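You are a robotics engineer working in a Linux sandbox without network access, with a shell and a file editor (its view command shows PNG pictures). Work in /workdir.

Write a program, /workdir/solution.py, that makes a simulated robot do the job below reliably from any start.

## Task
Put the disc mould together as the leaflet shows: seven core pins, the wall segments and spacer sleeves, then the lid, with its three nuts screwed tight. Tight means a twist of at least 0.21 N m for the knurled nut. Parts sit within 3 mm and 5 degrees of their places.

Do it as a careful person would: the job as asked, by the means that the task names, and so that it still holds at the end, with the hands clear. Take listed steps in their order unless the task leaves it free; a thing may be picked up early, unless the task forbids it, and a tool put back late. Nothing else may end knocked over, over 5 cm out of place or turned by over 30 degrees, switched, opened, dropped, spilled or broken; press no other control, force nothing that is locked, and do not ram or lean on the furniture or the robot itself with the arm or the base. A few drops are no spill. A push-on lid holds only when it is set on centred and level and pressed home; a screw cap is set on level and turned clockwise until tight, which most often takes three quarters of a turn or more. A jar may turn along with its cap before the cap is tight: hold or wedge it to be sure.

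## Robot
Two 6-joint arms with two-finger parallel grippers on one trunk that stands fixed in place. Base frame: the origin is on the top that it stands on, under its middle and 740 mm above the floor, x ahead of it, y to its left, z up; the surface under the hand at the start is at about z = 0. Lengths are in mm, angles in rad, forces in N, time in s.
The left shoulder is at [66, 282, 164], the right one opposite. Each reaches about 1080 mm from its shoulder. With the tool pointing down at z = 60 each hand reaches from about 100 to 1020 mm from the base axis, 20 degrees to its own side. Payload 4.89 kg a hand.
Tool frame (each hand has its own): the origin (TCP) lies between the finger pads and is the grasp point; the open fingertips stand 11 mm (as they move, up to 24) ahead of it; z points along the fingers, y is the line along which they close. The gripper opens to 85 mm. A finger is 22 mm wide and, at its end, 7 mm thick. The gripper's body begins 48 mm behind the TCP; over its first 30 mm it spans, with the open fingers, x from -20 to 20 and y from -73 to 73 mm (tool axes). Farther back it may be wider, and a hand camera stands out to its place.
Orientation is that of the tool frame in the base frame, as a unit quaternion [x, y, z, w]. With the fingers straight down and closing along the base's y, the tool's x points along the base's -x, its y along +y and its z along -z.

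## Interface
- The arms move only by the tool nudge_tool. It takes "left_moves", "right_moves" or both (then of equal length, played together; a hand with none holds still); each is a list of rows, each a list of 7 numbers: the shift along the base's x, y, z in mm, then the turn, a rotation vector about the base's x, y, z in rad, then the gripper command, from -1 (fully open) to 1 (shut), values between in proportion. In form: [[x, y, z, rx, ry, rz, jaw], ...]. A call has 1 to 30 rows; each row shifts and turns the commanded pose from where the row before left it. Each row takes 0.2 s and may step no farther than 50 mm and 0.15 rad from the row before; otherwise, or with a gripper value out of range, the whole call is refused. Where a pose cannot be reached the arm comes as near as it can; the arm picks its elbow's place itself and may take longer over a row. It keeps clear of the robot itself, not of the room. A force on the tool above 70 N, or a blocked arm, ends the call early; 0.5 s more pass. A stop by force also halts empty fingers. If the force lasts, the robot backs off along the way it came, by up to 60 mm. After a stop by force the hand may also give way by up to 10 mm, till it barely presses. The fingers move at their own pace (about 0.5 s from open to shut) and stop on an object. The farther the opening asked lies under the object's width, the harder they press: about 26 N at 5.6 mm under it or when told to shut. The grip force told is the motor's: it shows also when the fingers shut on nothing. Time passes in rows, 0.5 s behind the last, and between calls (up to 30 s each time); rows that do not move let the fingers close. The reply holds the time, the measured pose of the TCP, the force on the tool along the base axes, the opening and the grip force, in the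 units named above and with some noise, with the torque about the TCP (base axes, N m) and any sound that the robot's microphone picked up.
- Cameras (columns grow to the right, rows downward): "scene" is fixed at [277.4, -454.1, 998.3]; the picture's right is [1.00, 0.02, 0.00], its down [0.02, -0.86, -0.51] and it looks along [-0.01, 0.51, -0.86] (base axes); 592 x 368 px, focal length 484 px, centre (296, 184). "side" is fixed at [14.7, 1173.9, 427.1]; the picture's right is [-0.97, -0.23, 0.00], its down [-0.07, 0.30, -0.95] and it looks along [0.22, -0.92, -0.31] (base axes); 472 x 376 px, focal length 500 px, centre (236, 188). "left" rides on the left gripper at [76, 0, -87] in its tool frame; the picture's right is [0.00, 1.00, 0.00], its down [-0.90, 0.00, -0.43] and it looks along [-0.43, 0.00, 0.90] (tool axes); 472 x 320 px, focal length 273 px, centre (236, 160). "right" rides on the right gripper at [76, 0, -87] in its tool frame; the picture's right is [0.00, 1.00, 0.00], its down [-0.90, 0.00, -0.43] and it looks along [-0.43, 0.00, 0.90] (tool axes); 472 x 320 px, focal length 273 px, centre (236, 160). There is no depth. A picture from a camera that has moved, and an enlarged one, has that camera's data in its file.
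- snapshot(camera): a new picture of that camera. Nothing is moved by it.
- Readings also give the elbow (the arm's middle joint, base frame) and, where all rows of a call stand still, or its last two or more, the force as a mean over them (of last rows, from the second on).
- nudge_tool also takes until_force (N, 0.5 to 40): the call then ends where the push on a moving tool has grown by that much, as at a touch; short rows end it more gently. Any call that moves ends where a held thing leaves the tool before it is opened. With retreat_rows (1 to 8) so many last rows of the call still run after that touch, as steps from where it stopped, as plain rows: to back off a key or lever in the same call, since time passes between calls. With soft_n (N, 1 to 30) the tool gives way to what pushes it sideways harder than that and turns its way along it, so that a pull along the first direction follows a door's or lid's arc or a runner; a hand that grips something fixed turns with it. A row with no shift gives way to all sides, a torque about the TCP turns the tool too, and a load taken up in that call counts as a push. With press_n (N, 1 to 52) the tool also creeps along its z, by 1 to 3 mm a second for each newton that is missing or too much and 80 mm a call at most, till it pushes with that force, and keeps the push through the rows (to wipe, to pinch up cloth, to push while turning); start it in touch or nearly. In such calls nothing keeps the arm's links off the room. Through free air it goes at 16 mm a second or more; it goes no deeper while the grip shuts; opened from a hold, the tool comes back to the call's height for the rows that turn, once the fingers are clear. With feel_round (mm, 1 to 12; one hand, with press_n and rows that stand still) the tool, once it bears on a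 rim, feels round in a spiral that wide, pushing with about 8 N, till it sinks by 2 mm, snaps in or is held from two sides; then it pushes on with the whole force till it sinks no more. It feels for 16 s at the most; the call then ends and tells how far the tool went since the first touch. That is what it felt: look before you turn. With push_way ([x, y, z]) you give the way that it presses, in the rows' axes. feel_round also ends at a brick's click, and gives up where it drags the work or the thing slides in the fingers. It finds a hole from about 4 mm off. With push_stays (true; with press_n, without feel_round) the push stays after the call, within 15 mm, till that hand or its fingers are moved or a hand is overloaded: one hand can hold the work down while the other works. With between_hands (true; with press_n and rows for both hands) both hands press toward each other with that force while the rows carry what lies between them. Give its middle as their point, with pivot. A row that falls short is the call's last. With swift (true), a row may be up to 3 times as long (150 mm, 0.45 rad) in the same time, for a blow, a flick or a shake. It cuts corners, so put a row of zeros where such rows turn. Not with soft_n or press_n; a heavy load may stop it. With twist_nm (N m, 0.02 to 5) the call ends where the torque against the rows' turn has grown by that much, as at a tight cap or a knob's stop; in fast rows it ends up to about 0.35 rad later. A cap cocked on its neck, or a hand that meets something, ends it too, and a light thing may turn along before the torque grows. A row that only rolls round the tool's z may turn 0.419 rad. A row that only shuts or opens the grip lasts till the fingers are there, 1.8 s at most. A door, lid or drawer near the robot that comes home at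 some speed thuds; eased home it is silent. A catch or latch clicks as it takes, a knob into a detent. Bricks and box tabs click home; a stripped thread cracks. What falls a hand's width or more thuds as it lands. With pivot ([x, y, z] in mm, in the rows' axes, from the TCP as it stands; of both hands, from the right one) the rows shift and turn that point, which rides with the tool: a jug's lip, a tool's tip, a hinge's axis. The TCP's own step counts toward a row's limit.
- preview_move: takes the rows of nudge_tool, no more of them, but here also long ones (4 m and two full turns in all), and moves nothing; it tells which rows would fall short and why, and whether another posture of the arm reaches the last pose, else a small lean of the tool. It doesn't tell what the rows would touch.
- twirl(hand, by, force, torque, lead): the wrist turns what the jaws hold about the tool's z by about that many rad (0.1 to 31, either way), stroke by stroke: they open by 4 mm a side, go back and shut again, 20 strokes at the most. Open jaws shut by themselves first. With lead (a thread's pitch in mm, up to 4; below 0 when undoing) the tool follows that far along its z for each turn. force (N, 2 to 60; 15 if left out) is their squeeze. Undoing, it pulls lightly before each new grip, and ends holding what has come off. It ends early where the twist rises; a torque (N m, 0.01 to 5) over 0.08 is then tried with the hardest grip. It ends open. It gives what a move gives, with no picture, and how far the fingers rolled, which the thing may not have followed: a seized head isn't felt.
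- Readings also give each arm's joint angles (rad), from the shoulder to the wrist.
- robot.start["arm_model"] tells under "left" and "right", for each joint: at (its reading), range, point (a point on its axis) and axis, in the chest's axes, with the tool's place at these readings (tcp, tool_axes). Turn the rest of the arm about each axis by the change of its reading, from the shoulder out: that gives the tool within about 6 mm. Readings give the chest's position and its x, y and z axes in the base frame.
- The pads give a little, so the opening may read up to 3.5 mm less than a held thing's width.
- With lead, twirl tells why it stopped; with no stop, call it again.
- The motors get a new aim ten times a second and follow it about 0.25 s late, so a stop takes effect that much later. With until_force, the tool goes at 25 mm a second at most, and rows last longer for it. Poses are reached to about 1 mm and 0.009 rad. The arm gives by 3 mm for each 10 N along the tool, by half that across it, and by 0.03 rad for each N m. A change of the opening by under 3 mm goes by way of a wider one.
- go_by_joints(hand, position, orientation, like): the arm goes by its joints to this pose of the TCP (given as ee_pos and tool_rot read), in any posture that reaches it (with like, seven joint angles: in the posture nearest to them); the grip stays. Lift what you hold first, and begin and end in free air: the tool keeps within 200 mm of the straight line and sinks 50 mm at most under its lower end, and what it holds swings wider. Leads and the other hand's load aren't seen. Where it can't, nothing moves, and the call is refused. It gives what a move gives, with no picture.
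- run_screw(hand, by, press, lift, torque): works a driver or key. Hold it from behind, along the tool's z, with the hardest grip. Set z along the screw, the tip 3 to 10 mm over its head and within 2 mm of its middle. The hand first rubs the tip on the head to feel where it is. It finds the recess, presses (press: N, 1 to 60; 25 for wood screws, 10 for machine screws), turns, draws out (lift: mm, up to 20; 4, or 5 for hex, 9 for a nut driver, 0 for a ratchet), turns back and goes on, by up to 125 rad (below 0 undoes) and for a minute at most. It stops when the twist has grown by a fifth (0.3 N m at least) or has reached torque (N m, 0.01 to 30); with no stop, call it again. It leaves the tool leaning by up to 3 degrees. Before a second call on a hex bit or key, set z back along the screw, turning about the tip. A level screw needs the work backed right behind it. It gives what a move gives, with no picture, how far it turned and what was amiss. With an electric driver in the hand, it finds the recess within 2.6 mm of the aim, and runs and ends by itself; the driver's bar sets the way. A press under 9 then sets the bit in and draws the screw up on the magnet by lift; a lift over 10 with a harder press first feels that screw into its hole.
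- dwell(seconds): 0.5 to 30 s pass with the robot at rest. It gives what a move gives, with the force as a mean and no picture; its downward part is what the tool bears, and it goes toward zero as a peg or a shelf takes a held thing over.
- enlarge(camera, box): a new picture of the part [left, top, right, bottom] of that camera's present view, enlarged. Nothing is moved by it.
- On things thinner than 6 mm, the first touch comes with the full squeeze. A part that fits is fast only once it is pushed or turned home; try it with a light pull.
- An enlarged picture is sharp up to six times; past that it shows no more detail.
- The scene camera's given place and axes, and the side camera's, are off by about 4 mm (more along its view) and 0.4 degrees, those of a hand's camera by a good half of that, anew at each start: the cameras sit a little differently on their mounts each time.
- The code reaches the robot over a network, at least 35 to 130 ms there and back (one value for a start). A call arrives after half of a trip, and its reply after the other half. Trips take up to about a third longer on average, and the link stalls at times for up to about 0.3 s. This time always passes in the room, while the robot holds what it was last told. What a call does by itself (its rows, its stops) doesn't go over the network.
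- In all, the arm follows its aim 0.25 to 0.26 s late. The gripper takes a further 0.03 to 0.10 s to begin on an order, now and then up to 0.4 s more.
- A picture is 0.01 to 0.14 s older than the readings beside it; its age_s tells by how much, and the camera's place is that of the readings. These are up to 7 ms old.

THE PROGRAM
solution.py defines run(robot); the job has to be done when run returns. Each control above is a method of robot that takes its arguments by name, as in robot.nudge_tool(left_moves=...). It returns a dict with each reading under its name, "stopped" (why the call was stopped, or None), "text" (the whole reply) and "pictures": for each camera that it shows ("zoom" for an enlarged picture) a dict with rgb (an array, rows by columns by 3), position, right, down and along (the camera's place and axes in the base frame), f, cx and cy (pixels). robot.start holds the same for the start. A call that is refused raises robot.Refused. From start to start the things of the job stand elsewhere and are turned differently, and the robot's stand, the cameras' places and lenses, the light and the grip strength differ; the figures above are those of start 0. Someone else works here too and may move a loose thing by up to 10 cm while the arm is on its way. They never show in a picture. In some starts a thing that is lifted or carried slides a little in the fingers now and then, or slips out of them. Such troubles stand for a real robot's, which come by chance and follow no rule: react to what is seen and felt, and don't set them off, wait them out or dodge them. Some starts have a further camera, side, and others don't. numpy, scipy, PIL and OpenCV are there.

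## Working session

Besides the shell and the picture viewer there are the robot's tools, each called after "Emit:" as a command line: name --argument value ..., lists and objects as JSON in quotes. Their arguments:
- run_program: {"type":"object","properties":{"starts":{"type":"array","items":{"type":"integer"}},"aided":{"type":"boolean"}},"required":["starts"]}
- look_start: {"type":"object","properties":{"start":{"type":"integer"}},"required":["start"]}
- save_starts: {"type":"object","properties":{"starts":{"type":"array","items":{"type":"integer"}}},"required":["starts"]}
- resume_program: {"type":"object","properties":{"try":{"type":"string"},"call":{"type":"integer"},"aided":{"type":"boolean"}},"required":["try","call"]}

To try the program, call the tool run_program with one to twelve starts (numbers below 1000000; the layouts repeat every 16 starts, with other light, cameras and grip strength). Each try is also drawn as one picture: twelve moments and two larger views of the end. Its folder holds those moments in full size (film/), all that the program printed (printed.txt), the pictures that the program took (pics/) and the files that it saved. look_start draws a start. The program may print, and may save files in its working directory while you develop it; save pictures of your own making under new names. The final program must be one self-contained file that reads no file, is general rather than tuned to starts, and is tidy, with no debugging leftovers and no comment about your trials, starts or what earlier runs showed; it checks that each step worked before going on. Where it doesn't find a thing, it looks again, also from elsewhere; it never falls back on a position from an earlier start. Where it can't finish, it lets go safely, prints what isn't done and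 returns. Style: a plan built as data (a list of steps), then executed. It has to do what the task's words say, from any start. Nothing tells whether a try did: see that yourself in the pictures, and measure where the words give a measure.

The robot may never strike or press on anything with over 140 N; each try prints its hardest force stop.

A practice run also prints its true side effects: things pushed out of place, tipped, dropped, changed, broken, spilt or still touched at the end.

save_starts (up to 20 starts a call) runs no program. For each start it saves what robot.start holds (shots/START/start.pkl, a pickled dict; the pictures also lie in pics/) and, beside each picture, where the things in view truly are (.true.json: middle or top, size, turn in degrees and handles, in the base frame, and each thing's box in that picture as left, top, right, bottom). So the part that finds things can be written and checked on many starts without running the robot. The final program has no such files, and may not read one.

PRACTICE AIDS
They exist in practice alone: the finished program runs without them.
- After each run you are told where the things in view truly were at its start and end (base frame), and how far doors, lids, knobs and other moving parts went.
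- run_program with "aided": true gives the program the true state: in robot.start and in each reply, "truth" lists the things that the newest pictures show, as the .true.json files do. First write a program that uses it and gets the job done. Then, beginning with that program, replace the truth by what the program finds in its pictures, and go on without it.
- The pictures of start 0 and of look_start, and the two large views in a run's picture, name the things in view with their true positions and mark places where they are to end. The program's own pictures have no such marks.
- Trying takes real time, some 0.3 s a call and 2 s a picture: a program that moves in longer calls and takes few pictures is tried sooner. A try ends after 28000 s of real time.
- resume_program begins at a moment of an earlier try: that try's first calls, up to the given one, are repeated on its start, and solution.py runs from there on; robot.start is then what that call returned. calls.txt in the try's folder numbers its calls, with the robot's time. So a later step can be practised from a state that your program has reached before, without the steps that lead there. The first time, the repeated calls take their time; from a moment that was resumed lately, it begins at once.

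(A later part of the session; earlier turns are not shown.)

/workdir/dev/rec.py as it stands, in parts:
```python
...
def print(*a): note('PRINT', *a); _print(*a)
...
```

View /workdir/runs/021_start55/film.png

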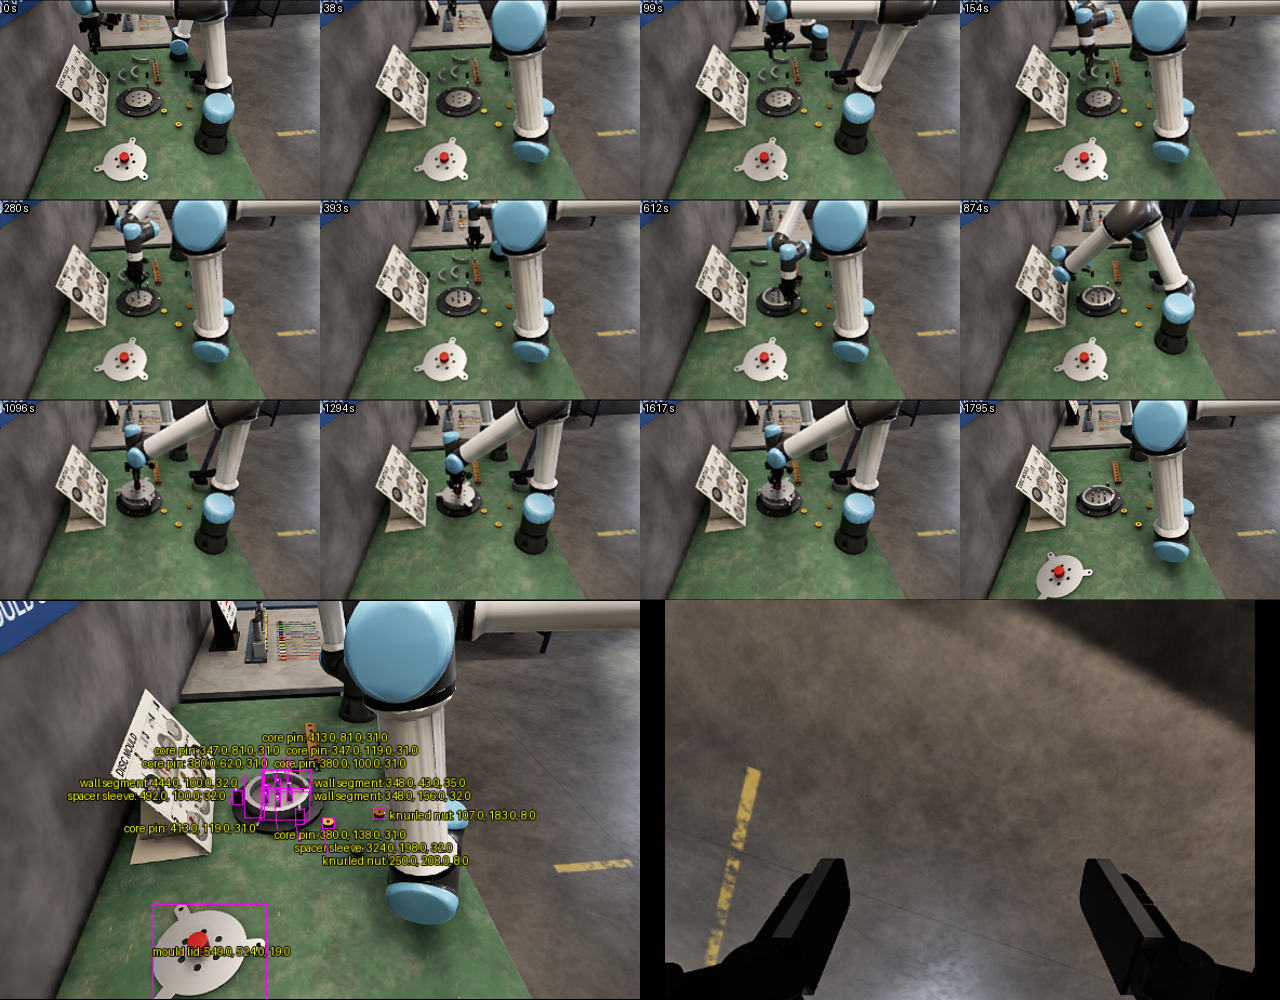

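```bash
cd /workdir; ls runs/021_start55 runs/021_start55/film; ls runs/021_start55/pics | wc -l; cat runs/021_start55/printed.txt; sed -n 1,5p runs/021_start55/calls.txt; cat src/70_job.py
```

```text
runs/021_start55:
calls.txt
film
film.png
pics
printed.txt
solution.py

runs/021_start55/film:
00_0s.png
01_38s.png
02_99s.png
03_154s.png
04_280s.png
05_393s.png
06_612s.png
07_874s.png
08_1096s.png
09_1294s.png
10_1617s.png
11_1795s.png
260
fit segment 2: a segment slipped out of the right hand
fit sleeve 1: a sleeve slipped out of the right hand
fit sleeve 2: a sleeve slipped out of the right hand
fit sleeve 2: a sleeve slipped out of the left hand
fit lid 1: the lid does not go in
fit lid 1: the lid does not go in
fit lid 1: the lid does not go in
fit lid 1: the lid does not go in
fit lid 1: the lid does not go in
fit lid 1: the lid does not go in
fit lid 1: a lid slipped out of the left hand
fit lid 1: the lid does not go in
fit lid 1: a lid slipped out of the left hand
fit lid 1: the lid does not go in
Not done: fit lid 1, put nut 1 on, tighten nut 1, put nut 2 on, tighten nut 2, put nut 3 on, tighten nut 3
1 1.7 s nudge_tool
2 3.0 s nudge_tool
3 3.6 s preview_move
4 8.3 s nudge_tool
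5 13.2 s nudge_tool


# ---------------------------------------------------------------- the job

STOCK = {"leaflet": 1, "mould": 1, "rack": 1, "lid": 1, "segment": 3, "nut": 3, "sleeve": 3, "pin": 7}
LEAST_SCORE = {"leaflet": 0.78, "mould": 0.84, "rack": 0.72, "lid": 0.65, "segment": 0.74, "nut": 0.66, "sleeve": 0.68}
# The share of its edges that must bear out a part near a known pose, and one on its seat.
LEAST_SUPPORT, SEATED_SUPPORT = 0.42, 0.6
SEATS = {"pin": [pose(hole + UP * HOLE_FLOOR) for hole in HOLES],
         "segment": [flat_pose(0, 0, PLATE_TOP, angle) for angle in STUD_ANGLES],
         "sleeve": [pose(stud + UP * PLATE_TOP) for stud in STUDS],
         "lid": [pose(UP * LID_SEAT)],
         "nut": [pose(stud + UP * NUT_ON_THREAD) for stud in STUDS]}
# How far over its seat a part first meets the mould.
ENTRY = {"pin": DISC_TOP - HOLE_FLOOR, "segment": WALL_HEIGHT, "sleeve": STUD_TOP - PLATE_TOP,
         "lid": STUD_TOP - LID_SEAT, "nut": STUD_TOP - NUT_ON_THREAD}
SEATING_FORCE = {"pin": 8, "segment": 10, "sleeve": 8, "lid": 10, "nut": 5}
# A part that seems no higher than this over its seat is on it.
SEATED = {"pin": 6.0, "segment": 4.0, "sleeve": 6.0, "lid": 3.0, "nut": 3.0}
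# N m. A nut is run down until it bears, then tried with each twist until the pads hold one; 0.21 is asked for.
BEARING_TWIST, TIGHT_TWISTS = 0.15, (0.33, 0.26, 0.235)
# Survey stations for the left arm, mirrored for the right: x, y, z, yaw, lean.
STATIONS = [(330, 90, 480, 90, -10), (330, 300, 480, 90, -10), (330, 510, 480, 90, -10),
            (380, 560, 420, 170, 0), (380, 150, 420, 170, 0)]
MORE_STATIONS = [(520, 300, 440, 20, 0), (520, 620, 440, 20, 0), (200, 720, 400, 230, 0), (200, 120, 400, 130, 0)]
# Places where a small part does not stand out, each in the frame of the thing that it is on or against.
NOOKS = {"mould": [np.zeros(3), *polar(90, around(6))], "rack": grid([-95, 0, 95], [0], [0]),
         "leaflet": grid([-30], [-150, -50, 50, 150], [0])}
# Views of the disc for calibration: distance, roll, lean, how far aside the disc is.
DISC_VIEWS = [(270, -130, 0, 50), (185, -65, 0, 0), (190, 0, -20, 0), (185, 65, 0, 0), (270, 130, 0, -50)]


class Job:
    def __init__(self, robot):
        self.robot = robot
        self.room = Room(find_wall(robot.start["pictures"]["scene"]) - 15, [Thing("unseen", np.eye(4))])
        self.arms = left, right = [Arm(robot, name, self.room) for name in ("left", "right")]
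        left.other, right.other = right, left
        self.active = right
        self.grasp = None
        self.lost = None
        self.mould_poses = {}
        self.survey_views = []

    def use(self, arm, park=PARKS[0]):
        """Make room for one arm by parking the other."""
        if row_size(arm.other.aim, park_pose(arm.other, park)) > 0.2:
            arm.other.travel(park_pose(arm.other, park))
        self.active = arm

    def seat(self, arm, kind, slot):
        """A part's place, by the mould's pose as this arm's own camera measured it."""
        return self.mould_poses[arm] @ SEATS[kind][slot]

    # ---- finding

    def tour(self, arm, poses, points=None):
        """A picture from each of these poses that the arm can get to."""
        self.use(arm)
        arm.opening = FULL_OPENING
        for T in poses:
            with suppress(NoWay):
                arm.travel(T)
                yield arm, arm.view(points)

    def stations_around(self, arm, point, distance):
        """Free poses from which to see a point, one from each of three sides where there is room."""
        stations = []
        for side in (-120, 0, 120):
            poses = (arm.viewpoint(point, distance, (side + aside) * DEG, lean * DEG)
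                     for lean in (10, -10) for aside in (0, -35, 35))
            stations += islice((T for T in poses if pose_cost(arm, PARKS[0], self.room, T, FULL_OPENING, 0) < 1), 1)
        return stations

    def look_around(self, point, distance, points=None):
        arm = max((self.active, self.active.other), key=lambda arm: len(self.stations_around(arm, point, distance)))
        return list(self.tour(arm, self.stations_around(arm, point, distance), points))

    def survey(self, stations):
        views = []
        for arm in (self.active, self.active.other):
            side = -arm.kinematics.side
            views += self.tour(arm, [pose((x, side * y, z), tool_down(side * yaw * DEG, lean * DEG))
                                     for x, y, z, yaw, lean in stations])
        return views

    def missing(self):
        return [kind for kind, count in STOCK.items() if len(self.room.all(kind)) < count]

    def identify(self, views):
        """Add to the room those missing things that the views show standing."""
        views = [replace(view, camera=view.tool @ CAMERA_MOUNT @ arm.camera_fix) for arm, view in views]
        if self.room.bench is None:
            self.room.bench = Maps(views).bench()
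        for kind in STOCK:
            if kind in self.missing() and kind != "pin":
                maps = Maps(views, self.room.without(*self.room.all("unseen")).things)
                for score, thing in maps.find(kind, STOCK[kind] - len(self.room.all(kind)), self.room.bench):
                    if score > LEAST_SCORE[kind]:
                        self.room.things.append(thing)
                        if kind == "rack":
                            self.room.things += [Thing("pin", thing.pose @ pose((RACK_PITCH * i, 0, RACK_FLOOR)))
                                                 for i in range(-3, 4)]

    def find_everything(self):
        """Look over the whole bench."""
        for arm in self.arms:
            if arm.aim[2, 3] < 375:
                arm.slide(shifted(arm.aim, UP * (380 - arm.aim[2, 3])), 1)
        for stations in (STATIONS, MORE_STATIONS):
            self.survey_views += self.survey(stations)
            self.room.things[:] = self.room.all("unseen")
            self.identify(self.survey_views)
            if not self.missing():
                break
        if {"leaflet", "mould", "rack"} & set(self.missing()):
            raise Trouble(f"did not find: {', '.join(self.missing())}")
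        self.room.forget(*self.room.all("unseen"))

    def calibrate(self):
        """Measure the mould closely with each hand's camera, and with it that camera's mount."""
        mould = self.room.all("mould")[0]
        middle = apply(mould.pose, UP * DISC_TOP)
        for arm in (self.active, self.active.other):
            self.use(arm)
            arm.camera_fix, views = np.eye(4), []
            for distance, roll, lean, aside in DISC_VIEWS:
                T = arm.viewpoint(middle, distance, roll * DEG, lean * DEG)
                with suppress(NoWay):
                    arm.travel(shifted(T, aside * T[:3, 1]))
                    views.append(arm.view(middle + polar(DISC_R + 14, around(8))))
            if len(views) < 3:
                raise Trouble(f"the {arm.name} arm cannot look at the mould")
            arm.camera_fix, self.mould_poses[arm], support = fit_camera(views, mould, self.room)
            if support < 0.5:
                raise Trouble(f"the {arm.name} camera does not show the mould's disc clearly")
            mould.pose = self.mould_poses[arm]
        self.room.things[:] = [mould] + self.room.all("leaflet")
        self.identify(self.survey_views)

    def spots(self, views, kind, near, scope):
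        """The likeliest points at which wide views show a part, favouring those within `scope` of a point."""
        if not views:
            return []
        known = [replace(thing, kind="rack tabs") if (kind, thing.kind) == ("pin", "rack") else thing
                 for thing in self.room.things]
        maps = Maps([view for _, view in views], known)
        if kind in SMALL_PARTS:
            spots = [(score, point) for score, point in maps.spots(kind, self.room.bench)
                     if point[2] < 40 or self.room.to_things(point[None])[0] < 50]
        else:
            spots = [(score, thing.middle) for score, thing in maps.find(kind, 3, self.room.bench)]
        spots.sort(key=lambda spot: -spot[0] / (1 + (length((spot[1] - near)[:2]) / scope) ** 2))
        return [point for _, point in spots[:3]]

    def leads(self, kind, near):
        """Points to look at closely for a missing part: where it was last, what stands out around there,
        what stands out on the whole bench, and the nooks."""
        yield near
        yield from self.spots(self.look_around(np.r_[near[:2], 10], 380), kind, near, 100)
        yield from self.spots(self.survey(STATIONS + MORE_STATIONS), kind, near, 600)
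        nooks = [apply(thing.pose, nook) for thing in self.room.all(*NOOKS) for nook in NOOKS[thing.kind]]
        yield from sorted(nooks, key=lambda nook: length(nook - near))

    def search(self, kind, near):
        """Follow the leads until a missing part is found, and add it to the room as it lies."""
        size, tried = hunt_size(kind), []
        for lead in self.leads(kind, near):
            point = np.r_[lead[:2], 25]
            if all(length(point - other) > size.scope / 3 for other in tried):
                tried.append(point)
                region = point + size.scope * BALL if kind in SMALL_PARTS else None
                views = [view for _, view in self.look_around(point, size.distance, region)]
                T, support = Hunt(views, kind, self.room).best(point) if len(views) > 1 else (None, 0)
                if support > size.support:
                    self.room.things.append(Thing(kind, T, just_found=True))
                    return

    def measure(self, arm, part):
        """Look closely at a loose part and correct its pose."""
        found, support = fit_resting(arm.view(surroundings(part.kind, part.pose)), part, self.room)
        if support > LEAST_SUPPORT:
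            part.pose = found
        elif not part.just_found:
            raise Lost(part, "is not where it was seen")

    def measure_in_hand(self, arm):
        """Look at how the held part lies between the fingers; it may have slid down or tipped."""
        kind = arm.held.kind
        view = arm.view(surroundings(kind, arm.pose @ arm.in_hand))
        frame = pose(apply(view.tool, UP * 12), tool_down(np.arctan2(-view.tool[0, 1], view.tool[1, 1])))
        tip, spin = np.array({"segment": (2, 0.6), "lid": (1.5, 1.5)}.get(kind, (0.7, 0))) * DEG
        found, support = fit_pose(view, kind, view.tool @ arm.in_hand, self.room, frame,
                                  (0.8, 0.4, 2, 0.3 * DEG, tip, spin),
                                  (span(4, 1), 0, span(8, 1) + 5, 0, span(6 * DEG, 2 * DEG), span(2 * spin, DEG)))
        if support > LEAST_SUPPORT:
            arm.in_hand = inverse(view.tool) @ found

    def is_seated(self, arm, part, seat):
        """Look at a part that was set on its seat; unless it is plainly down, look from other sides too."""
        free = 0.5 * DEG * (part.kind not in SMALL_PARTS)
        points, seen = surroundings(part.kind, shifted(seat, 6 * UP)), []
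        more_views = self.tour(arm, self.stations_around(arm, points.mean(0), 220), points)
        for _, view in chain([(arm, arm.view(points))], more_views):
            found, support = fit_pose(view, part.kind, seat, self.room.without(part), seat,
                                      (0.5, 0.5, 12, free, free, free),
                                      (span(1, 1), span(1, 1), span(14, 1) + 10, 0, 0, 0))
            if support > SEATED_SUPPORT:
                seen.append(found[2, 3] - seat[2, 3])
                if np.median(seen) < SEATED[part.kind]:
                    part.pose = seat
                    return True
        if not seen:
            raise Lost(part, "is not on its seat")
        part.pose = shifted(seat, UP * np.median(seen))
        return False

    # ---- handling

    def pick(self, part, goals):
        """Take a part up in a way that lets it be set down at one of the goals. False if there is none."""
        for grasp in islice(plan_grasps(self.arms, self.active, self.room, part, goals), 12):
            arm = grasp.arm
            with suppress(NoWay):
                self.use(arm, grasp.park)
                arm.opening = grasp.opening
                arm.travel(backed_off(grasp.tool(part.pose), STANDOFF))
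                self.measure(arm, part)
                T = grasp.tool(part.pose)
                if (pose_cost(arm, grasp.park, self.room, T, grasp.opening, LIFT, part) < np.inf
                        and arm.reaches([backed_off(T, 40), T, shifted(T, UP * LIFT)])):
                    self.close_on(arm, T, part, grasp.width)
                    miss = inverse(arm.tool) @ T
                    miss = pose(miss[:3, 3] * (1, 0, 1), turn(turn_between(np.eye(4), miss) * (0, 1, 0)))
                    self.grasp, part.just_found = grasp, False
                    arm.held, arm.in_hand, arm.grip_width = part, miss @ grasp.in_hand, grasp.width
                    self.room.forget(part)
                    if not arm.slide_to_first([shifted(arm.aim, UP * height) for height in (65, 45)], 0.4):
                        arm.slide(shifted(arm.aim, UP * LIFT), 0.4)
                    return True
        return False

    def close_on(self, arm, T, part, width):
        """Go in along the fingers and shut them; back out if they meet something or find nothing."""
        start, opening = arm.aim, arm.opening
        arm.slide(backed_off(T, 48), 0.3)
        touched = any(arm.creep(arm.corrected(backed_off(T, gap)), 6) for gap in (20, 0))
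        if not touched or length(arm.tool[:3, 3] - T[:3, 3]) < 2:
            arm.set_opening(0)
            if abs(arm.width - width) < 2.5:
                return
            arm.set_opening(opening)
        arm.slide(start)
        raise Lost(part, "was not between the fingers")

    def carry_over(self, goals):
        """Carry the held part to above the handiest of the goals, and give that goal."""
        arm = self.active
        _, goal = best_goal(replace(self.grasp, in_hand=arm.in_hand), self.room, goals)
        if goal is None:
            raise NoWay(f"no room to set the {arm.held.kind} down")
        arm.travel(shifted(goal @ inverse(arm.in_hand), UP * hover_height(goal)))
        return goal

    def lower(self, arm, goal):
        """Lower the held part onto its seat, feeling for the way in where it catches. True once it is there."""
        kind = arm.held.kind
        T = goal @ inverse(arm.in_hand)
        if not any(arm.creep(arm.corrected(shifted(T, UP * (ENTRY[kind] + gap))), 5) for gap in (9, 6, 3)):
            arm.creep(arm.corrected(shifted(T, -3 * UP)), SEATING_FORCE[kind], 3)
        if arm.tool[2, 3] - T[2, 3] > SEATED[kind]:
            arm.feel_in(SEATING_FORCE[kind])
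        return arm.tool[2, 3] - T[2, 3] < SEATED[kind]

    def let_go(self, arm):
        """Open the fingers where the held part is, and back off."""
        part, arm.held = arm.held, None
        part.pose = settled(part.kind, arm.tool @ arm.in_hand, self.room)
        self.room.things.append(part)
        arm.set_opening(release_opening(arm.grip_width))
        arm.slide(backed_off(arm.aim, STANDOFF))

    def put_down(self):
        """Set the held part down on a free spot or, failing that, on what is under it."""
        arm, part = self.active, self.active.held
        for goals in resting_places((arm, arm.other), self.room, part.kind):
            with suppress(NoWay):
                goal = self.carry_over(goals)
                arm.creep(shifted(goal @ inverse(arm.in_hand), 12 * UP), 5)
                break
        any(arm.creep(shifted(arm.aim, -45 * UP), 3, 1.5) for _ in range(10))
        self.let_go(arm)

    def move_aside(self, part):
        """Move a part to a free spot, standing if that can be done. False if it cannot be taken."""
        arms = sorted(self.arms, key=lambda arm: length(arm.kinematics.foot - part.middle))
        if not any(self.pick(part, goals) for goals in resting_places(arms, self.room.without(part), part.kind)):
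            return False
        self.put_down()
        return True

    def fetch(self, kind, seat):
        """Take up a loose part for a seat. A fallen one is stood up first; where there is no way to
        take any, one of them, or else a neighbour, is moved to a free spot."""
        for _ in range(5):
            if not self.room.loose(kind):
                self.search(kind, seat[:3, 3])
            if not self.room.loose(kind):
                raise Gone(f"did not find a loose {kind}")
            parts = sorted(self.room.loose(kind), key=lambda part: length(part.middle - seat[:3, 3]))
            if any(self.move_aside(part) for part in parts if part.fallen):
                continue
            if any(self.pick(part, variants(kind, seat)) for part in parts if not part.fallen):
                return
            gaps = {other: other.distance(apply(parts[0].pose, BULK[kind][:, :3])).min()
                    for other in self.room.loose(*BULK) if other not in parts}
            neighbours = sorted((other for other in gaps if gaps[other] < 70), key=gaps.get)
            if not any(self.move_aside(part) for part in [part for part in parts if not part.fallen] + neighbours):
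                break
        raise NoWay(f"found no way to take a {kind}")

    def insert(self, kind, slot):
        """Fetch a part, lower it onto its seat, let go and see that it is there."""
        self.fetch(kind, self.seat(self.active, kind, slot))
        arm, part = self.active, self.active.held
        for _ in range(3):
            goal = self.carry_over(variants(kind, self.seat(arm, kind, slot)))
            self.measure_in_hand(arm)
            if self.lower(arm, goal):
                break
            arm.slide(shifted(arm.aim, UP * (ENTRY[kind] + 5)), 0.3)
        else:
            raise Trouble(f"the {kind} does not go in")
        self.let_go(arm)
        if not self.is_seated(arm, part, goal):
            raise Trouble(f"the {kind} stands off its seat")
        return part

    def occupant(self, kind, slot):
        """The part that is known to be on a seat, if any is."""
        points = BULK[kind][:, :3]
        for part, seat in product(self.room.all(kind), variants(kind, self.seat(self.active, kind, slot))):
            offsets = apply(part.pose, points) - apply(seat, points)
            aside = length(offsets[:, :2]).max()
            if (part.placed and aside < 10 or part.just_found and aside < (3.5 if kind in SMALL_PARTS else 1.5)) \
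                    and offsets[:, 2].max() < SEATED[kind]:
                return part
        return None

    def fit_part(self, kind, slot):
        """See to it that a part is on its seat."""
        part = self.occupant(kind, slot) or self.insert(kind, slot)
        part.placed = True
        return part

    def tighten(self, slot):
        """Run a nut down its stud and tighten it. One that bound on the way down is first turned back."""
        nut, arm = self.fit_part("nut", slot), self.active
        seat = self.mould_poses[arm] @ pose(STUDS[slot] + UP * NUT_SEAT)
        bearing = arm.kinematics.stance(pose(seat[:3, 3], tool_down()))[0]
        hold = Hold(seat[:3, 3], bearing, nut.pose[2, 3] + FINGER_LEVEL["nut"] + 1, GRIP_WIDTH["nut"])
        T = hold.tool(0)
        self.use(arm)
        arm.opening = release_opening(hold.width)
        arm.travel(backed_off(T, STANDOFF))
        arm.view()
        self.close_on(arm, T, nut, hold.width)
        if nut.bound:
            arm.twirl(by=-2 * np.pi, lead=-NUT_LEAD)
        bears = any(arm.twirl(by=31, lead=NUT_LEAD, torque=BEARING_TWIST) for _ in range(4))
        twist = next((twist for twist in TIGHT_TWISTS if bears and arm.twirl(by=1.5, torque=twist)), None)
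        arm.slide(backed_off(arm.aim, STANDOFF))
        down = self.is_seated(arm, nut, seat)
        nut.bound = bool(twist) and not down
        if not (twist and down):
            raise Trouble("the nut is not tight on the lid")
        print(f"nut {slot + 1} is down and holds a twist of {twist} N m")

    def recover(self):
        """After trouble: put down what is held, draw back, and find what was lost."""
        arm = self.active
        if arm.held:
            self.put_down()
        elif arm.aim[2, 3] < 130:
            arm.slide_to_first([backed_off(arm.aim, STANDOFF), shifted(arm.aim, UP * STANDOFF),
                                backed_off(arm.aim, 40)])
        if self.lost:
            part, self.lost = self.lost, None
            self.room.forget(part)
            self.search(part.kind, part.middle)

    def withdraw(self):
        """Take the hands clear of the work."""
        self.lost = None
        self.recover()
        self.active.travel(park_pose(self.active, PARKS[0]))


@dataclass
class Step:
    aim: str
    action: callable
    arguments: tuple = ()
    tries: int = 10


PLAN = [Step("find the parts", Job.find_everything, tries=2),
        Step("measure the mould", Job.calibrate, tries=2),
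        *(Step(f"fit {kind} {slot + 1}", Job.fit_part, (kind, slot))
          for kind in ("pin", "segment", "sleeve", "lid") for slot in range(STOCK[kind])),
        *(step for slot in range(STOCK["nut"]) for step in (Step(f"put nut {slot + 1} on", Job.fit_part, ("nut", slot)),
                                                            Step(f"tighten nut {slot + 1}", Job.tighten, (slot,))))]
WITHDRAW = Step("take the hands clear", Job.withdraw, tries=3)


def carry_out(job, step):
    """Try a step until it has worked; False if it has not."""
    for attempt in range(step.tries):
        try:
            if attempt:
                job.recover()
            step.action(job, *step.arguments)
            return True
        except (Trouble, job.robot.Refused) as trouble:
            print(f"{step.aim}: {trouble}")
            if isinstance(trouble, Lost):
                job.lost = trouble.part
            if isinstance(trouble, Gone):
                break
    return False


def run(robot):
    job = Job(robot)
    steps = list(PLAN)
    while steps and carry_out(job, steps[0]):
        steps.pop(0)
    if not carry_out(job, WITHDRAW):
        steps.append(WITHDRAW)
    if steps:
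        print("Not done: " + ", ".join(step.aim for step in steps))
    else:
        print("The mould is together and its nuts are tight.")
```

```bash
cd /workdir; grep -n -v nudge_tool runs/021_start55/calls.txt | sed -n 40,140p | awk '{printf "%s %s %s | ", $1,$2,$4} END{print ""}'; ls runs/021_start55/pics | grep png | tr '\n' ' '
```

```text
71:71 161.4 preview_move | 73:73 164.6 enlarge | 74:74 164.9 preview_move | 76:76 168.1 enlarge | 77:77 197.8 preview_move | 79:79 202.6 enlarge | 80:80 202.9 preview_move | 85:85 208.4 preview_move | 87:87 211.1 preview_move | 89:89 215.0 enlarge | 96:96 225.1 enlarge | 97:97 231.8 preview_move | 99:99 234.4 enlarge | 100:100 234.7 preview_move | 105:105 240.4 preview_move | 107:107 243.2 preview_move | 109:109 247.4 enlarge | 116:116 257.7 enlarge | 117:117 263.8 preview_move | 119:119 266.6 enlarge | 120:120 266.9 preview_move | 125:125 272.5 preview_move | 127:127 275.6 preview_move | 129:129 279.9 enlarge | 136:136 289.8 enlarge | 137:137 295.1 preview_move | 139:139 298.1 enlarge | 140:140 298.4 preview_move | 145:145 304.3 preview_move | 147:147 307.1 preview_move | 149:149 311.3 enlarge | 156:156 321.4 enlarge | 157:157 327.5 preview_move | 159:159 330.7 enlarge | 160:160 331.0 preview_move | 165:165 336.6 preview_move | 167:167 339.2 preview_move | 169:169 342.2 enlarge | 176:176 352.1 enlarge | 177:177 358.1 preview_move | 179:179 361.3 enlarge | 180:180 361.6 preview_move | 185:185 367.3 preview_move | 187:187 369.9 preview_move | 189:189 373.1 enlarge | 196:196 383.0 enlarge | 197:197 388.1 preview_move | 199:199 392.6 enlarge | 200:200 392.8 preview_move | 205:205 398.4 preview_move | 207:207 401.2 preview_move | 209:209 405.6 enlarge | 216:216 415.6 enlarge | 217:217 424.4 preview_move | 219:219 427.1 enlarge |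 220:220 427.6 preview_move | 225:225 433.5 preview_move | 227:227 435.9 preview_move | 229:229 439.6 enlarge | 236:236 449.7 enlarge | 237:237 458.3 preview_move | 239:239 463.5 enlarge | 240:240 464.0 preview_move | 245:245 469.6 preview_move | 247:247 472.0 preview_move | 249:249 476.3 preview_move | 251:251 481.9 snapshot | 252:252 482.3 preview_move | 254:254 486.9 snapshot | 255:255 487.2 preview_move | 257:257 491.8 snapshot | 258:258 521.8 preview_move | 261:261 542.0 preview_move | 263:263 544.8 preview_move | 266:266 554.4 enlarge | 267:267 555.0 preview_move | 272:272 560.7 preview_move | 274:274 563.5 preview_move | 282:282 585.5 preview_move | 284:284 588.1 preview_move | 286:286 591.3 enlarge | 287:287 591.7 preview_move | 292:292 597.4 preview_move | 294:294 600.0 preview_move | 296:296 604.7 enlarge | 303:303 615.2 enlarge | 304:304 618.9 preview_move | 306:306 622.9 enlarge | 307:307 623.4 preview_move | 312:312 628.9 preview_move | 314:314 631.1 preview_move | 316:316 637.1 enlarge | 324:324 651.4 enlarge | 325:325 652.0 preview_move | 327:327 654.1 enlarge | 328:328 654.8 preview_move | 330:330 659.4 enlarge | 331:331 663.3 preview_move | 333:333 666.3 enlarge | 334:334 666.6 preview_move | 339:339 672.2 preview_move | 
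000_left.png 000_right.png 000_scene.png 000_side.png 010_right.png 014_right.png 017_right.png 021_right.png 027_right.png 037_left.png 040_left.png 044_left.png 047_left.png 053_left.png 059_zoom.png 063_zoom.png 067_zoom.png 070_zoom.png 074_zoom.png 084_zoom.png 087_zoom.png 090_zoom.png 094_zoom.png 097_zoom.png 101_zoom.png 112_zoom.png 120_zoom.png 124_zoom.png 135_zoom.png 142_zoom.png 146_zoom.png 157_zoom.png 164_zoom.png 168_zoom.png 179_zoom.png 186_zoom.png 190_zoom.png 200_zoom.png 208_zoom.png 211_zoom.png 222_zoom.png 229_zoom.png 233_zoom.png 243_zoom.png 251_zoom.png 254_zoom.png 265_zoom.png 272_zoom.png 276_zoom.png 288_right.png 291_right.png 295_right.png 306_zoom.png 327_zoom.png 337_zoom.png 345_zoom.png 348_zoom.png 358_zoom.png 367_zoom.png 370_zoom.png 373_zoom.png 376_zoom.png 388_zoom.png 392_zoom.png 395_zoom.png 400_zoom.png 416_zoom.png 427_zoom.png 434_zoom.png 437_zoom.png 449_zoom.png 452_zoom.png 455_zoom.png 463_zoom.png 480_zoom.png 492_zoom.png 495_zoom.png 498_zoom.png 503_left.png 506_left.png 509_left.png 513_zoom.png 516_zoom.png 519_zoom.png 523_zoom.png 540_zoom.png 550_zoom.png 558_zoom.png 561_zoom.png 571_zoom.png 578_zoom.png 581_zoom.png 592_zoom.png 601_zoom.png 610_zoom.png 626_zoom.png 636_zoom.png 645_zoom.png 654_zoom.png 670_zoom.png 680_zoom.png 689_zoom.png 699_zoom.png 714_zoom.png 724_zoom.png 734_zoom.png 743_zoom.png 758_zoom.png 768_zoom.png 778_zoom.png 787_zoom.png 802_zoom.png 812_zoom.png 821_zoom.png 831_zoom.png 844_left.png 847_left.png 850_left.png 853_zoom.png 864_zoom.png 873_zoom.png 882_zoom.png 897_zoom.png 909_left.png 912_left.png 916_left.png 919_zoom.png 929_zoom.png 938_zoom.png 947_zoom.png 
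```

```bash
cd /workdir; cat src/30_arm.py
```

```text
# ---------------------------------------------------------------- moving an arm

ROW_SHIFT, ROW_TURN, ROWS_A_CALL = 46.0, 0.138, 30
TRAVEL_GAP = 25.0
BODY_GAP = 7.0                                  # more than the fingers need
OWN_GAP, OTHER_GAP, TRUNK_GAP = 18.0, 22.0, 4.0  # nearer than this the robot refuses to go


def row_size(A, B):
    return max(length(B[:3, 3] - A[:3, 3]) / ROW_SHIFT, length(turn_between(A, B)) / ROW_TURN)


def eased(leg, pace=1.0):
    """Poses for the rows along leg(share), as runs that each start and end gently."""
    shares = np.linspace(0, 1, 25)
    poses = [leg(share) for share in shares]
    covered = np.cumsum([0] + [row_size(A, B) + 1e-9 for A, B in zip(poses, poses[1:])])
    marks = np.linspace(0, covered[-1], int(covered[-1] / (23 * pace)) + 2)
    runs = []
    for start, end in zip(marks, marks[1:]):
        steps = np.zeros(0)
        while steps.sum() < end - start:
            rank = np.arange(len(steps) + 1)
            steps = np.minimum(0.15 + 0.25 * np.minimum(rank, rank[::-1]), pace)
        reached = start + np.cumsum(steps) * (end - start) / steps.sum()
        runs.append([leg(share) for share in np.interp(reached, covered, shares)])
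    return runs


class Arm:
    """One arm with its gripper. `aim` mirrors the robot's commanded pose, `pose` is the measured one."""

    def __init__(self, robot, name, room):
        self.robot, self.name, self.room = robot, name, room
        self.kinematics = Kinematics(robot.start["arm_model"][name]["point"][0], robot.start["chest position"][2])
        self.other = None
        self.held, self.in_hand, self.grip_width = None, None, 0.0
        self.opening = FULL_OPENING
        self.camera_fix = np.eye(4)
        self.reading_error = np.eye(4)
        self.read(robot.start)
        self.aim = self.pose

    def read(self, reply):
        self.pose = pose(reply[f"{self.name}_ee_pos"], Rotation.from_quat(reply[f"{self.name}_tool_rot"]).as_matrix())
        self.force = np.array(reply[f"{self.name}_contact_force"])
        self.width = reply[f"{self.name}_width"]

    # ---- what is in the way

    def outline(self, T=None):
        """The whole arm as capsules."""
        T = self.aim if T is None else T
        hand = [(apply(T, a), apply(T, b), radius) for a, b, radius in HAND_CAPSULES]
        return self.kinematics.links(T, strict=False) + hand

    def robot_gap(self, T, hand, other_at=None):
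        """The free space between this arm and the rest of the robot, beyond what the robot insists on."""
        links = self.kinematics.links(T)
        if links is None:
            return -np.inf
        moving = np.vstack([hand, capsule_spheres(links[2:])])
        return min(own_clearance(links, hand) - OWN_GAP,
                   (to_capsules(moving[:, :3], TRUNK) - moving[:, 3]).min() - TRUNK_GAP,
                   (to_capsules(moving[:, :3], self.other.outline(other_at)) - moving[:, 3]).min() - OTHER_GAP)

    def room_gap(self, T, opening, room):
        """The free space between the hand and wrist and the room."""
        links = self.kinematics.links(T)
        if links is None:
            return -np.inf
        spheres = np.vstack([apply_to_spheres(T, hand_spheres(opening)), capsule_spheres(links[5:])])
        return (room.gaps(spheres) - BODY_GAP * (spheres[:, 3] > 12)).min()

    def travel_gap(self, T):
        opening = round(max(self.width, self.opening))
        load = apply_to_spheres(T @ self.in_hand, BULK[self.held.kind]) if self.held else np.zeros((0, 4))
        hand = np.vstack([apply_to_spheres(T, hand_spheres(opening)), load])
        return min(self.robot_gap(T, hand), self.room_gap(T, opening, self.room), *self.room.gaps(load))

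    # ---- finding a way

    def leg(self, a, b):
        return lambda share: self.kinematics.tool(a + share * (b - a))

    def detours(self, start, goal):
        """Lists of stances to pass through, the plain ones first."""
        def moved(stance, radius=np.inf, height=-np.inf):
            return np.r_[stance[0], min(stance[1], radius), max(stance[2], height), stance[3:]]

        yield []
        for radius in (np.inf, 560, 450):
            for height in (110, 135, 160, 200, 260, 330, 400):
                yield [moved(start, height=height), moved(goal, height=height)]
                yield [moved(start, radius, height), moved(goal, radius, height)]
        dice = np.random.default_rng(0)
        for _ in range(150):
            ends = [end + dice.normal(size=6) * (0.15, 70, 0, 0.15, 0.15, 0.3) for end in (start, goal)]
            yield [moved(end, dice.uniform(450, 900), dice.uniform(100, 420)) for end in ends]

    def find_way(self, goal):
        """Legs from the aim to the goal that keep clear; near their ends they may be as close as the ends are."""
        ends = [(T, self.travel_gap(T) - 2) for T in (self.aim, goal)]
        first, last = self.kinematics.stance(self.aim), self.kinematics.stance(goal)

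        def clear(T):
            return self.travel_gap(T) >= min([TRAVEL_GAP] + [gap + 5 * row_size(T, end) for end, gap in ends])

        refusals = 0
        for stances in self.detours(first, last) if ends[1][1] > -5 else ():
            stances = [first, *stances, last]
            legs = [self.leg(a, b) for a, b in zip(stances, stances[1:]) if np.abs(a - b).max() > 1e-6]
            poses = [leg(share) for leg in legs for share in np.linspace(0, 1, int(2.5 * row_size(leg(0), leg(1))) + 3)]
            if all(clear(T) for offset in (4, 0, 2, 6, 1, 3, 5, 7) for T in poses[offset::8]):
                if not poses or self.reaches(poses[::-(len(poses) // 25 + 1)][::-1]):
                    return legs
                refusals += 1
                if refusals > 3:
                    break
        raise NoWay(f"no clear way for the {self.name} arm")

    def rows(self, poses):
        jaw = 1 - 2 * self.opening / FULL_OPENING
        return {f"{self.name}_moves": [[*map(float, np.r_[B[:3, 3] - A[:3, 3], turn_between(A, B)]), jaw]
                                       for A, B in zip([self.aim, *poses], poses)]}

    def reaches(self, poses):
        """Ask the robot whether it can go through these poses."""
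        return "fall short" not in self.robot.preview_move(**self.rows(poses))["text"]

    # ---- moving

    def send(self, poses, **options):
        """Run one call through these poses; True if a touch that was asked for ended it."""
        reply = self.robot.nudge_tool(**self.rows(poses), **options)
        self.read(reply)
        stopped = reply["stopped"] or ""
        self.aim = self.pose if stopped or "press_n" in options else poses[-1]
        touched = "as much as was asked" in stopped or "feel_round" in options
        if self.held and ("left the tool" in stopped or self.width < self.grip_width - 6):
            part, self.held = self.held, None
            part.pose = shifted(part.pose, (self.pose[:3, 3] - part.middle) * (1, 1, 0))
            raise Lost(part, f"slipped out of the {self.name} hand")
        if stopped and not touched and "left the tool" not in stopped:
            raise Trouble(f"the {self.name} arm was stopped: {stopped}")
        return touched

    def follow(self, legs, pace=1.0):
        poses = []
        for run in (run for leg in legs for run in eased(leg, pace)):
            if len(poses) + len(run) > ROWS_A_CALL:
                self.send(poses)
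                poses = []
            poses = poses + run
        if poses:
            self.send(poses)
        if length(self.pose[:3, 3] - self.aim[:3, 3]) > 8 or length(turn_between(self.pose, self.aim)) > 0.06:
            raise Trouble(f"the {self.name} arm fell short")

    def travel(self, goal):
        self.follow(self.find_way(goal))

    def slide(self, goal, pace=0.5):
        """Go in a straight line."""
        start = self.aim
        self.follow([lambda share: between(start, goal, share)], pace)

    def slide_to_first(self, goals, pace=0.5):
        """Go in a straight line to the first of these poses that is free and in reach, if any is."""
        for goal in goals:
            if self.travel_gap(goal) > 0 and self.reaches([between(self.aim, goal, 0.5), goal]):
                self.slide(goal, pace)
                return True
        return False

    @property
    def tool(self):
        """The tool's measured pose, in the terms of the last picture."""
        return inverse(self.reading_error) @ self.pose

    def corrected(self, T):
        """The aim that should bring the tool to a nearby pose T, given how far it is off its aim now."""
        return self.aim @ inverse(self.tool) @ T

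    def creep(self, goal, force, step=5.0):
        """Go slowly in a straight line; True if a touch ended it."""
        count = int(np.clip(np.ceil(length(goal[:3, 3] - self.aim[:3, 3]) / step), 1, ROWS_A_CALL))
        return self.send([between(self.aim, goal, (i + 1) / count) for i in range(count)], until_force=force)

    def feel_in(self, force):
        """Feel round for the opening under the held part, and press the part down into it."""
        self.send([self.aim] * 2, press_n=force, feel_round=5, push_way=[0, 0, -1])

    def twirl(self, **how):
        """Turn what is between the fingers; True if the twist rose to the torque asked for."""
        reply = self.robot.twirl(hand=self.name, **how)
        self.read(reply)
        self.aim, self.opening = self.pose, round(self.width)
        return "torque asked for" in (reply["stopped"] or "")

    def set_opening(self, opening):
        if opening != self.opening:
            self.opening = opening
            self.send([self.aim])

    # ---- looking

    def view(self, points=None):
        """A picture from the hand's camera, enlarged on the given points if there are any."""
        camera = self.robot.start["pictures"][self.name]
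        if points is None:
            picture = self.robot.snapshot(camera=self.name)["pictures"][self.name]
        else:
            whole = View(camera, self.pose @ CAMERA_MOUNT @ self.camera_fix)
            picture = self.robot.enlarge(camera=self.name, box=whole.box_around(points))["pictures"]["zoom"]
        tool = camera_pose(picture) @ inverse(CAMERA_MOUNT)
        self.reading_error = self.pose @ inverse(tool)
        return View(picture, camera_pose(picture) @ self.camera_fix, tool, self.width,
                    self.outline()[:-len(HAND_CAPSULES)] + self.other.outline() + TRUNK)

    def viewpoint(self, target, distance, roll, lean=0.0, off_axis=25 * DEG):
        """A pose from which the camera sees a point, `off_axis` from the fingers' direction."""
        bearing = self.kinematics.stance(pose(target, tool_down()))[0]
        axes = tool_down(bearing - roll, lean)
        ahead = CAMERA_MOUNT[:3, 3] + distance * np.array([-np.sin(off_axis), 0, np.cos(off_axis)])
        return pose(target - axes @ ahead, axes)
```

```bash
cd /workdir; cat > dev/sheet.py <<'E'
import sys
from PIL import Image, ImageDraw
import glob
run=sys.argv[1]; ids=sys.argv[2:]
ims=[]
for i in ids:
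    f=glob.glob(f"/workdir/runs/{run}/pics/{int(i):03d}_*.png")[0]
    im=Image.open(f).convert("RGB"); ImageDraw.Draw(im).text((3,3),i,fill=(255,255,0)); ims.append(im)
W=max(i.width for i in ims);H=max(i.height for i in ims);c=3
S=Image.new("RGB",(W*c,H*((len(ims)+c-1)//c)))
for k,im in enumerate(ims): S.paste(im,(W*(k%c),H*(k//c)))
S.save("/tmp/a.png"); print(S.size)
E
python dev/sheet.py 021_start55 276 288 291 295 306 327 337 345 348 358 367 370; sed -n 235,335p runs/021_start55/calls.txt | awk '{printf "%s %s %s | ", $1,$2,$4} END{print ""}'
```

```text
(1416, 1280)
235 449.6 nudge_tool | 236 449.7 enlarge | 237 458.3 preview_move | 238 463.5 nudge_tool | 239 463.5 enlarge | 240 464.0 preview_move | 241 465.3 nudge_tool | 242 467.1 nudge_tool | 243 468.6 nudge_tool | 244 469.6 nudge_tool | 245 469.6 preview_move | 246 471.2 nudge_tool | 247 472.0 preview_move | 248 475.6 nudge_tool | 249 476.3 preview_move | 250 481.9 nudge_tool | 251 481.9 snapshot | 252 482.3 preview_move | 253 486.8 nudge_tool | 254 486.9 snapshot | 255 487.2 preview_move | 256 491.8 nudge_tool | 257 491.8 snapshot | 258 521.8 preview_move | 259 528.2 nudge_tool | 260 533.2 nudge_tool | 261 542.0 preview_move | 262 544.4 nudge_tool | 263 544.8 preview_move | 264 549.6 nudge_tool | 265 554.3 nudge_tool | 266 554.4 enlarge | 267 555.0 preview_move | 268 556.4 nudge_tool | 269 558.1 nudge_tool | 270 559.7 nudge_tool | 271 560.6 nudge_tool | 272 560.7 preview_move | 273 562.2 nudge_tool | 274 563.5 preview_move | 275 565.2 nudge_tool | 276 571.0 nudge_tool | 277 572.6 nudge_tool | 278 576.3 nudge_tool | 279 579.2 nudge_tool | 280 580.2 nudge_tool | 281 582.0 nudge_tool | 282 585.5 preview_move | 283 587.9 nudge_tool | 284 588.1 preview_move | 285 591.3 nudge_tool | 286 591.3 enlarge | 287 591.7 preview_move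 | 288 593.1 nudge_tool | 289 594.8 nudge_tool | 290 596.4 nudge_tool | 291 597.3 nudge_tool | 292 597.4 preview_move | 293 598.9 nudge_tool | 294 600.0 preview_move | 295 604.6 nudge_tool | 296 604.7 enlarge | 297 606.8 nudge_tool | 298 607.6 nudge_tool | 299 608.3 nudge_tool | 300 612.4 nudge_tool | 301 613.3 nudge_tool | 302 615.1 nudge_tool | 303 615.2 enlarge | 304 618.9 preview_move | 305 622.8 nudge_tool | 306 622.9 enlarge | 307 623.4 preview_move | 308 624.8 nudge_tool | 309 626.5 nudge_tool | 310 627.9 nudge_tool | 311 628.8 nudge_tool | 312 628.9 preview_move | 313 630.5 nudge_tool | 314 631.1 preview_move | 315 637.1 nudge_tool | 316 637.1 enlarge | 317 639.1 nudge_tool | 318 639.8 nudge_tool | 319 640.6 nudge_tool | 320 643.0 nudge_tool | 321 648.6 nudge_tool | 322 649.5 nudge_tool | 323 651.3 nudge_tool | 324 651.4 enlarge | 325 652.0 preview_move | 326 654.1 nudge_tool | 327 654.1 enlarge | 328 654.8 preview_move | 329 659.3 nudge_tool | 330 659.4 enlarge | 331 663.3 preview_move | 332 666.3 nudge_tool | 333 666.3 enlarge | 334 666.6 preview_move | 335 667.9 nudge_tool | 
```

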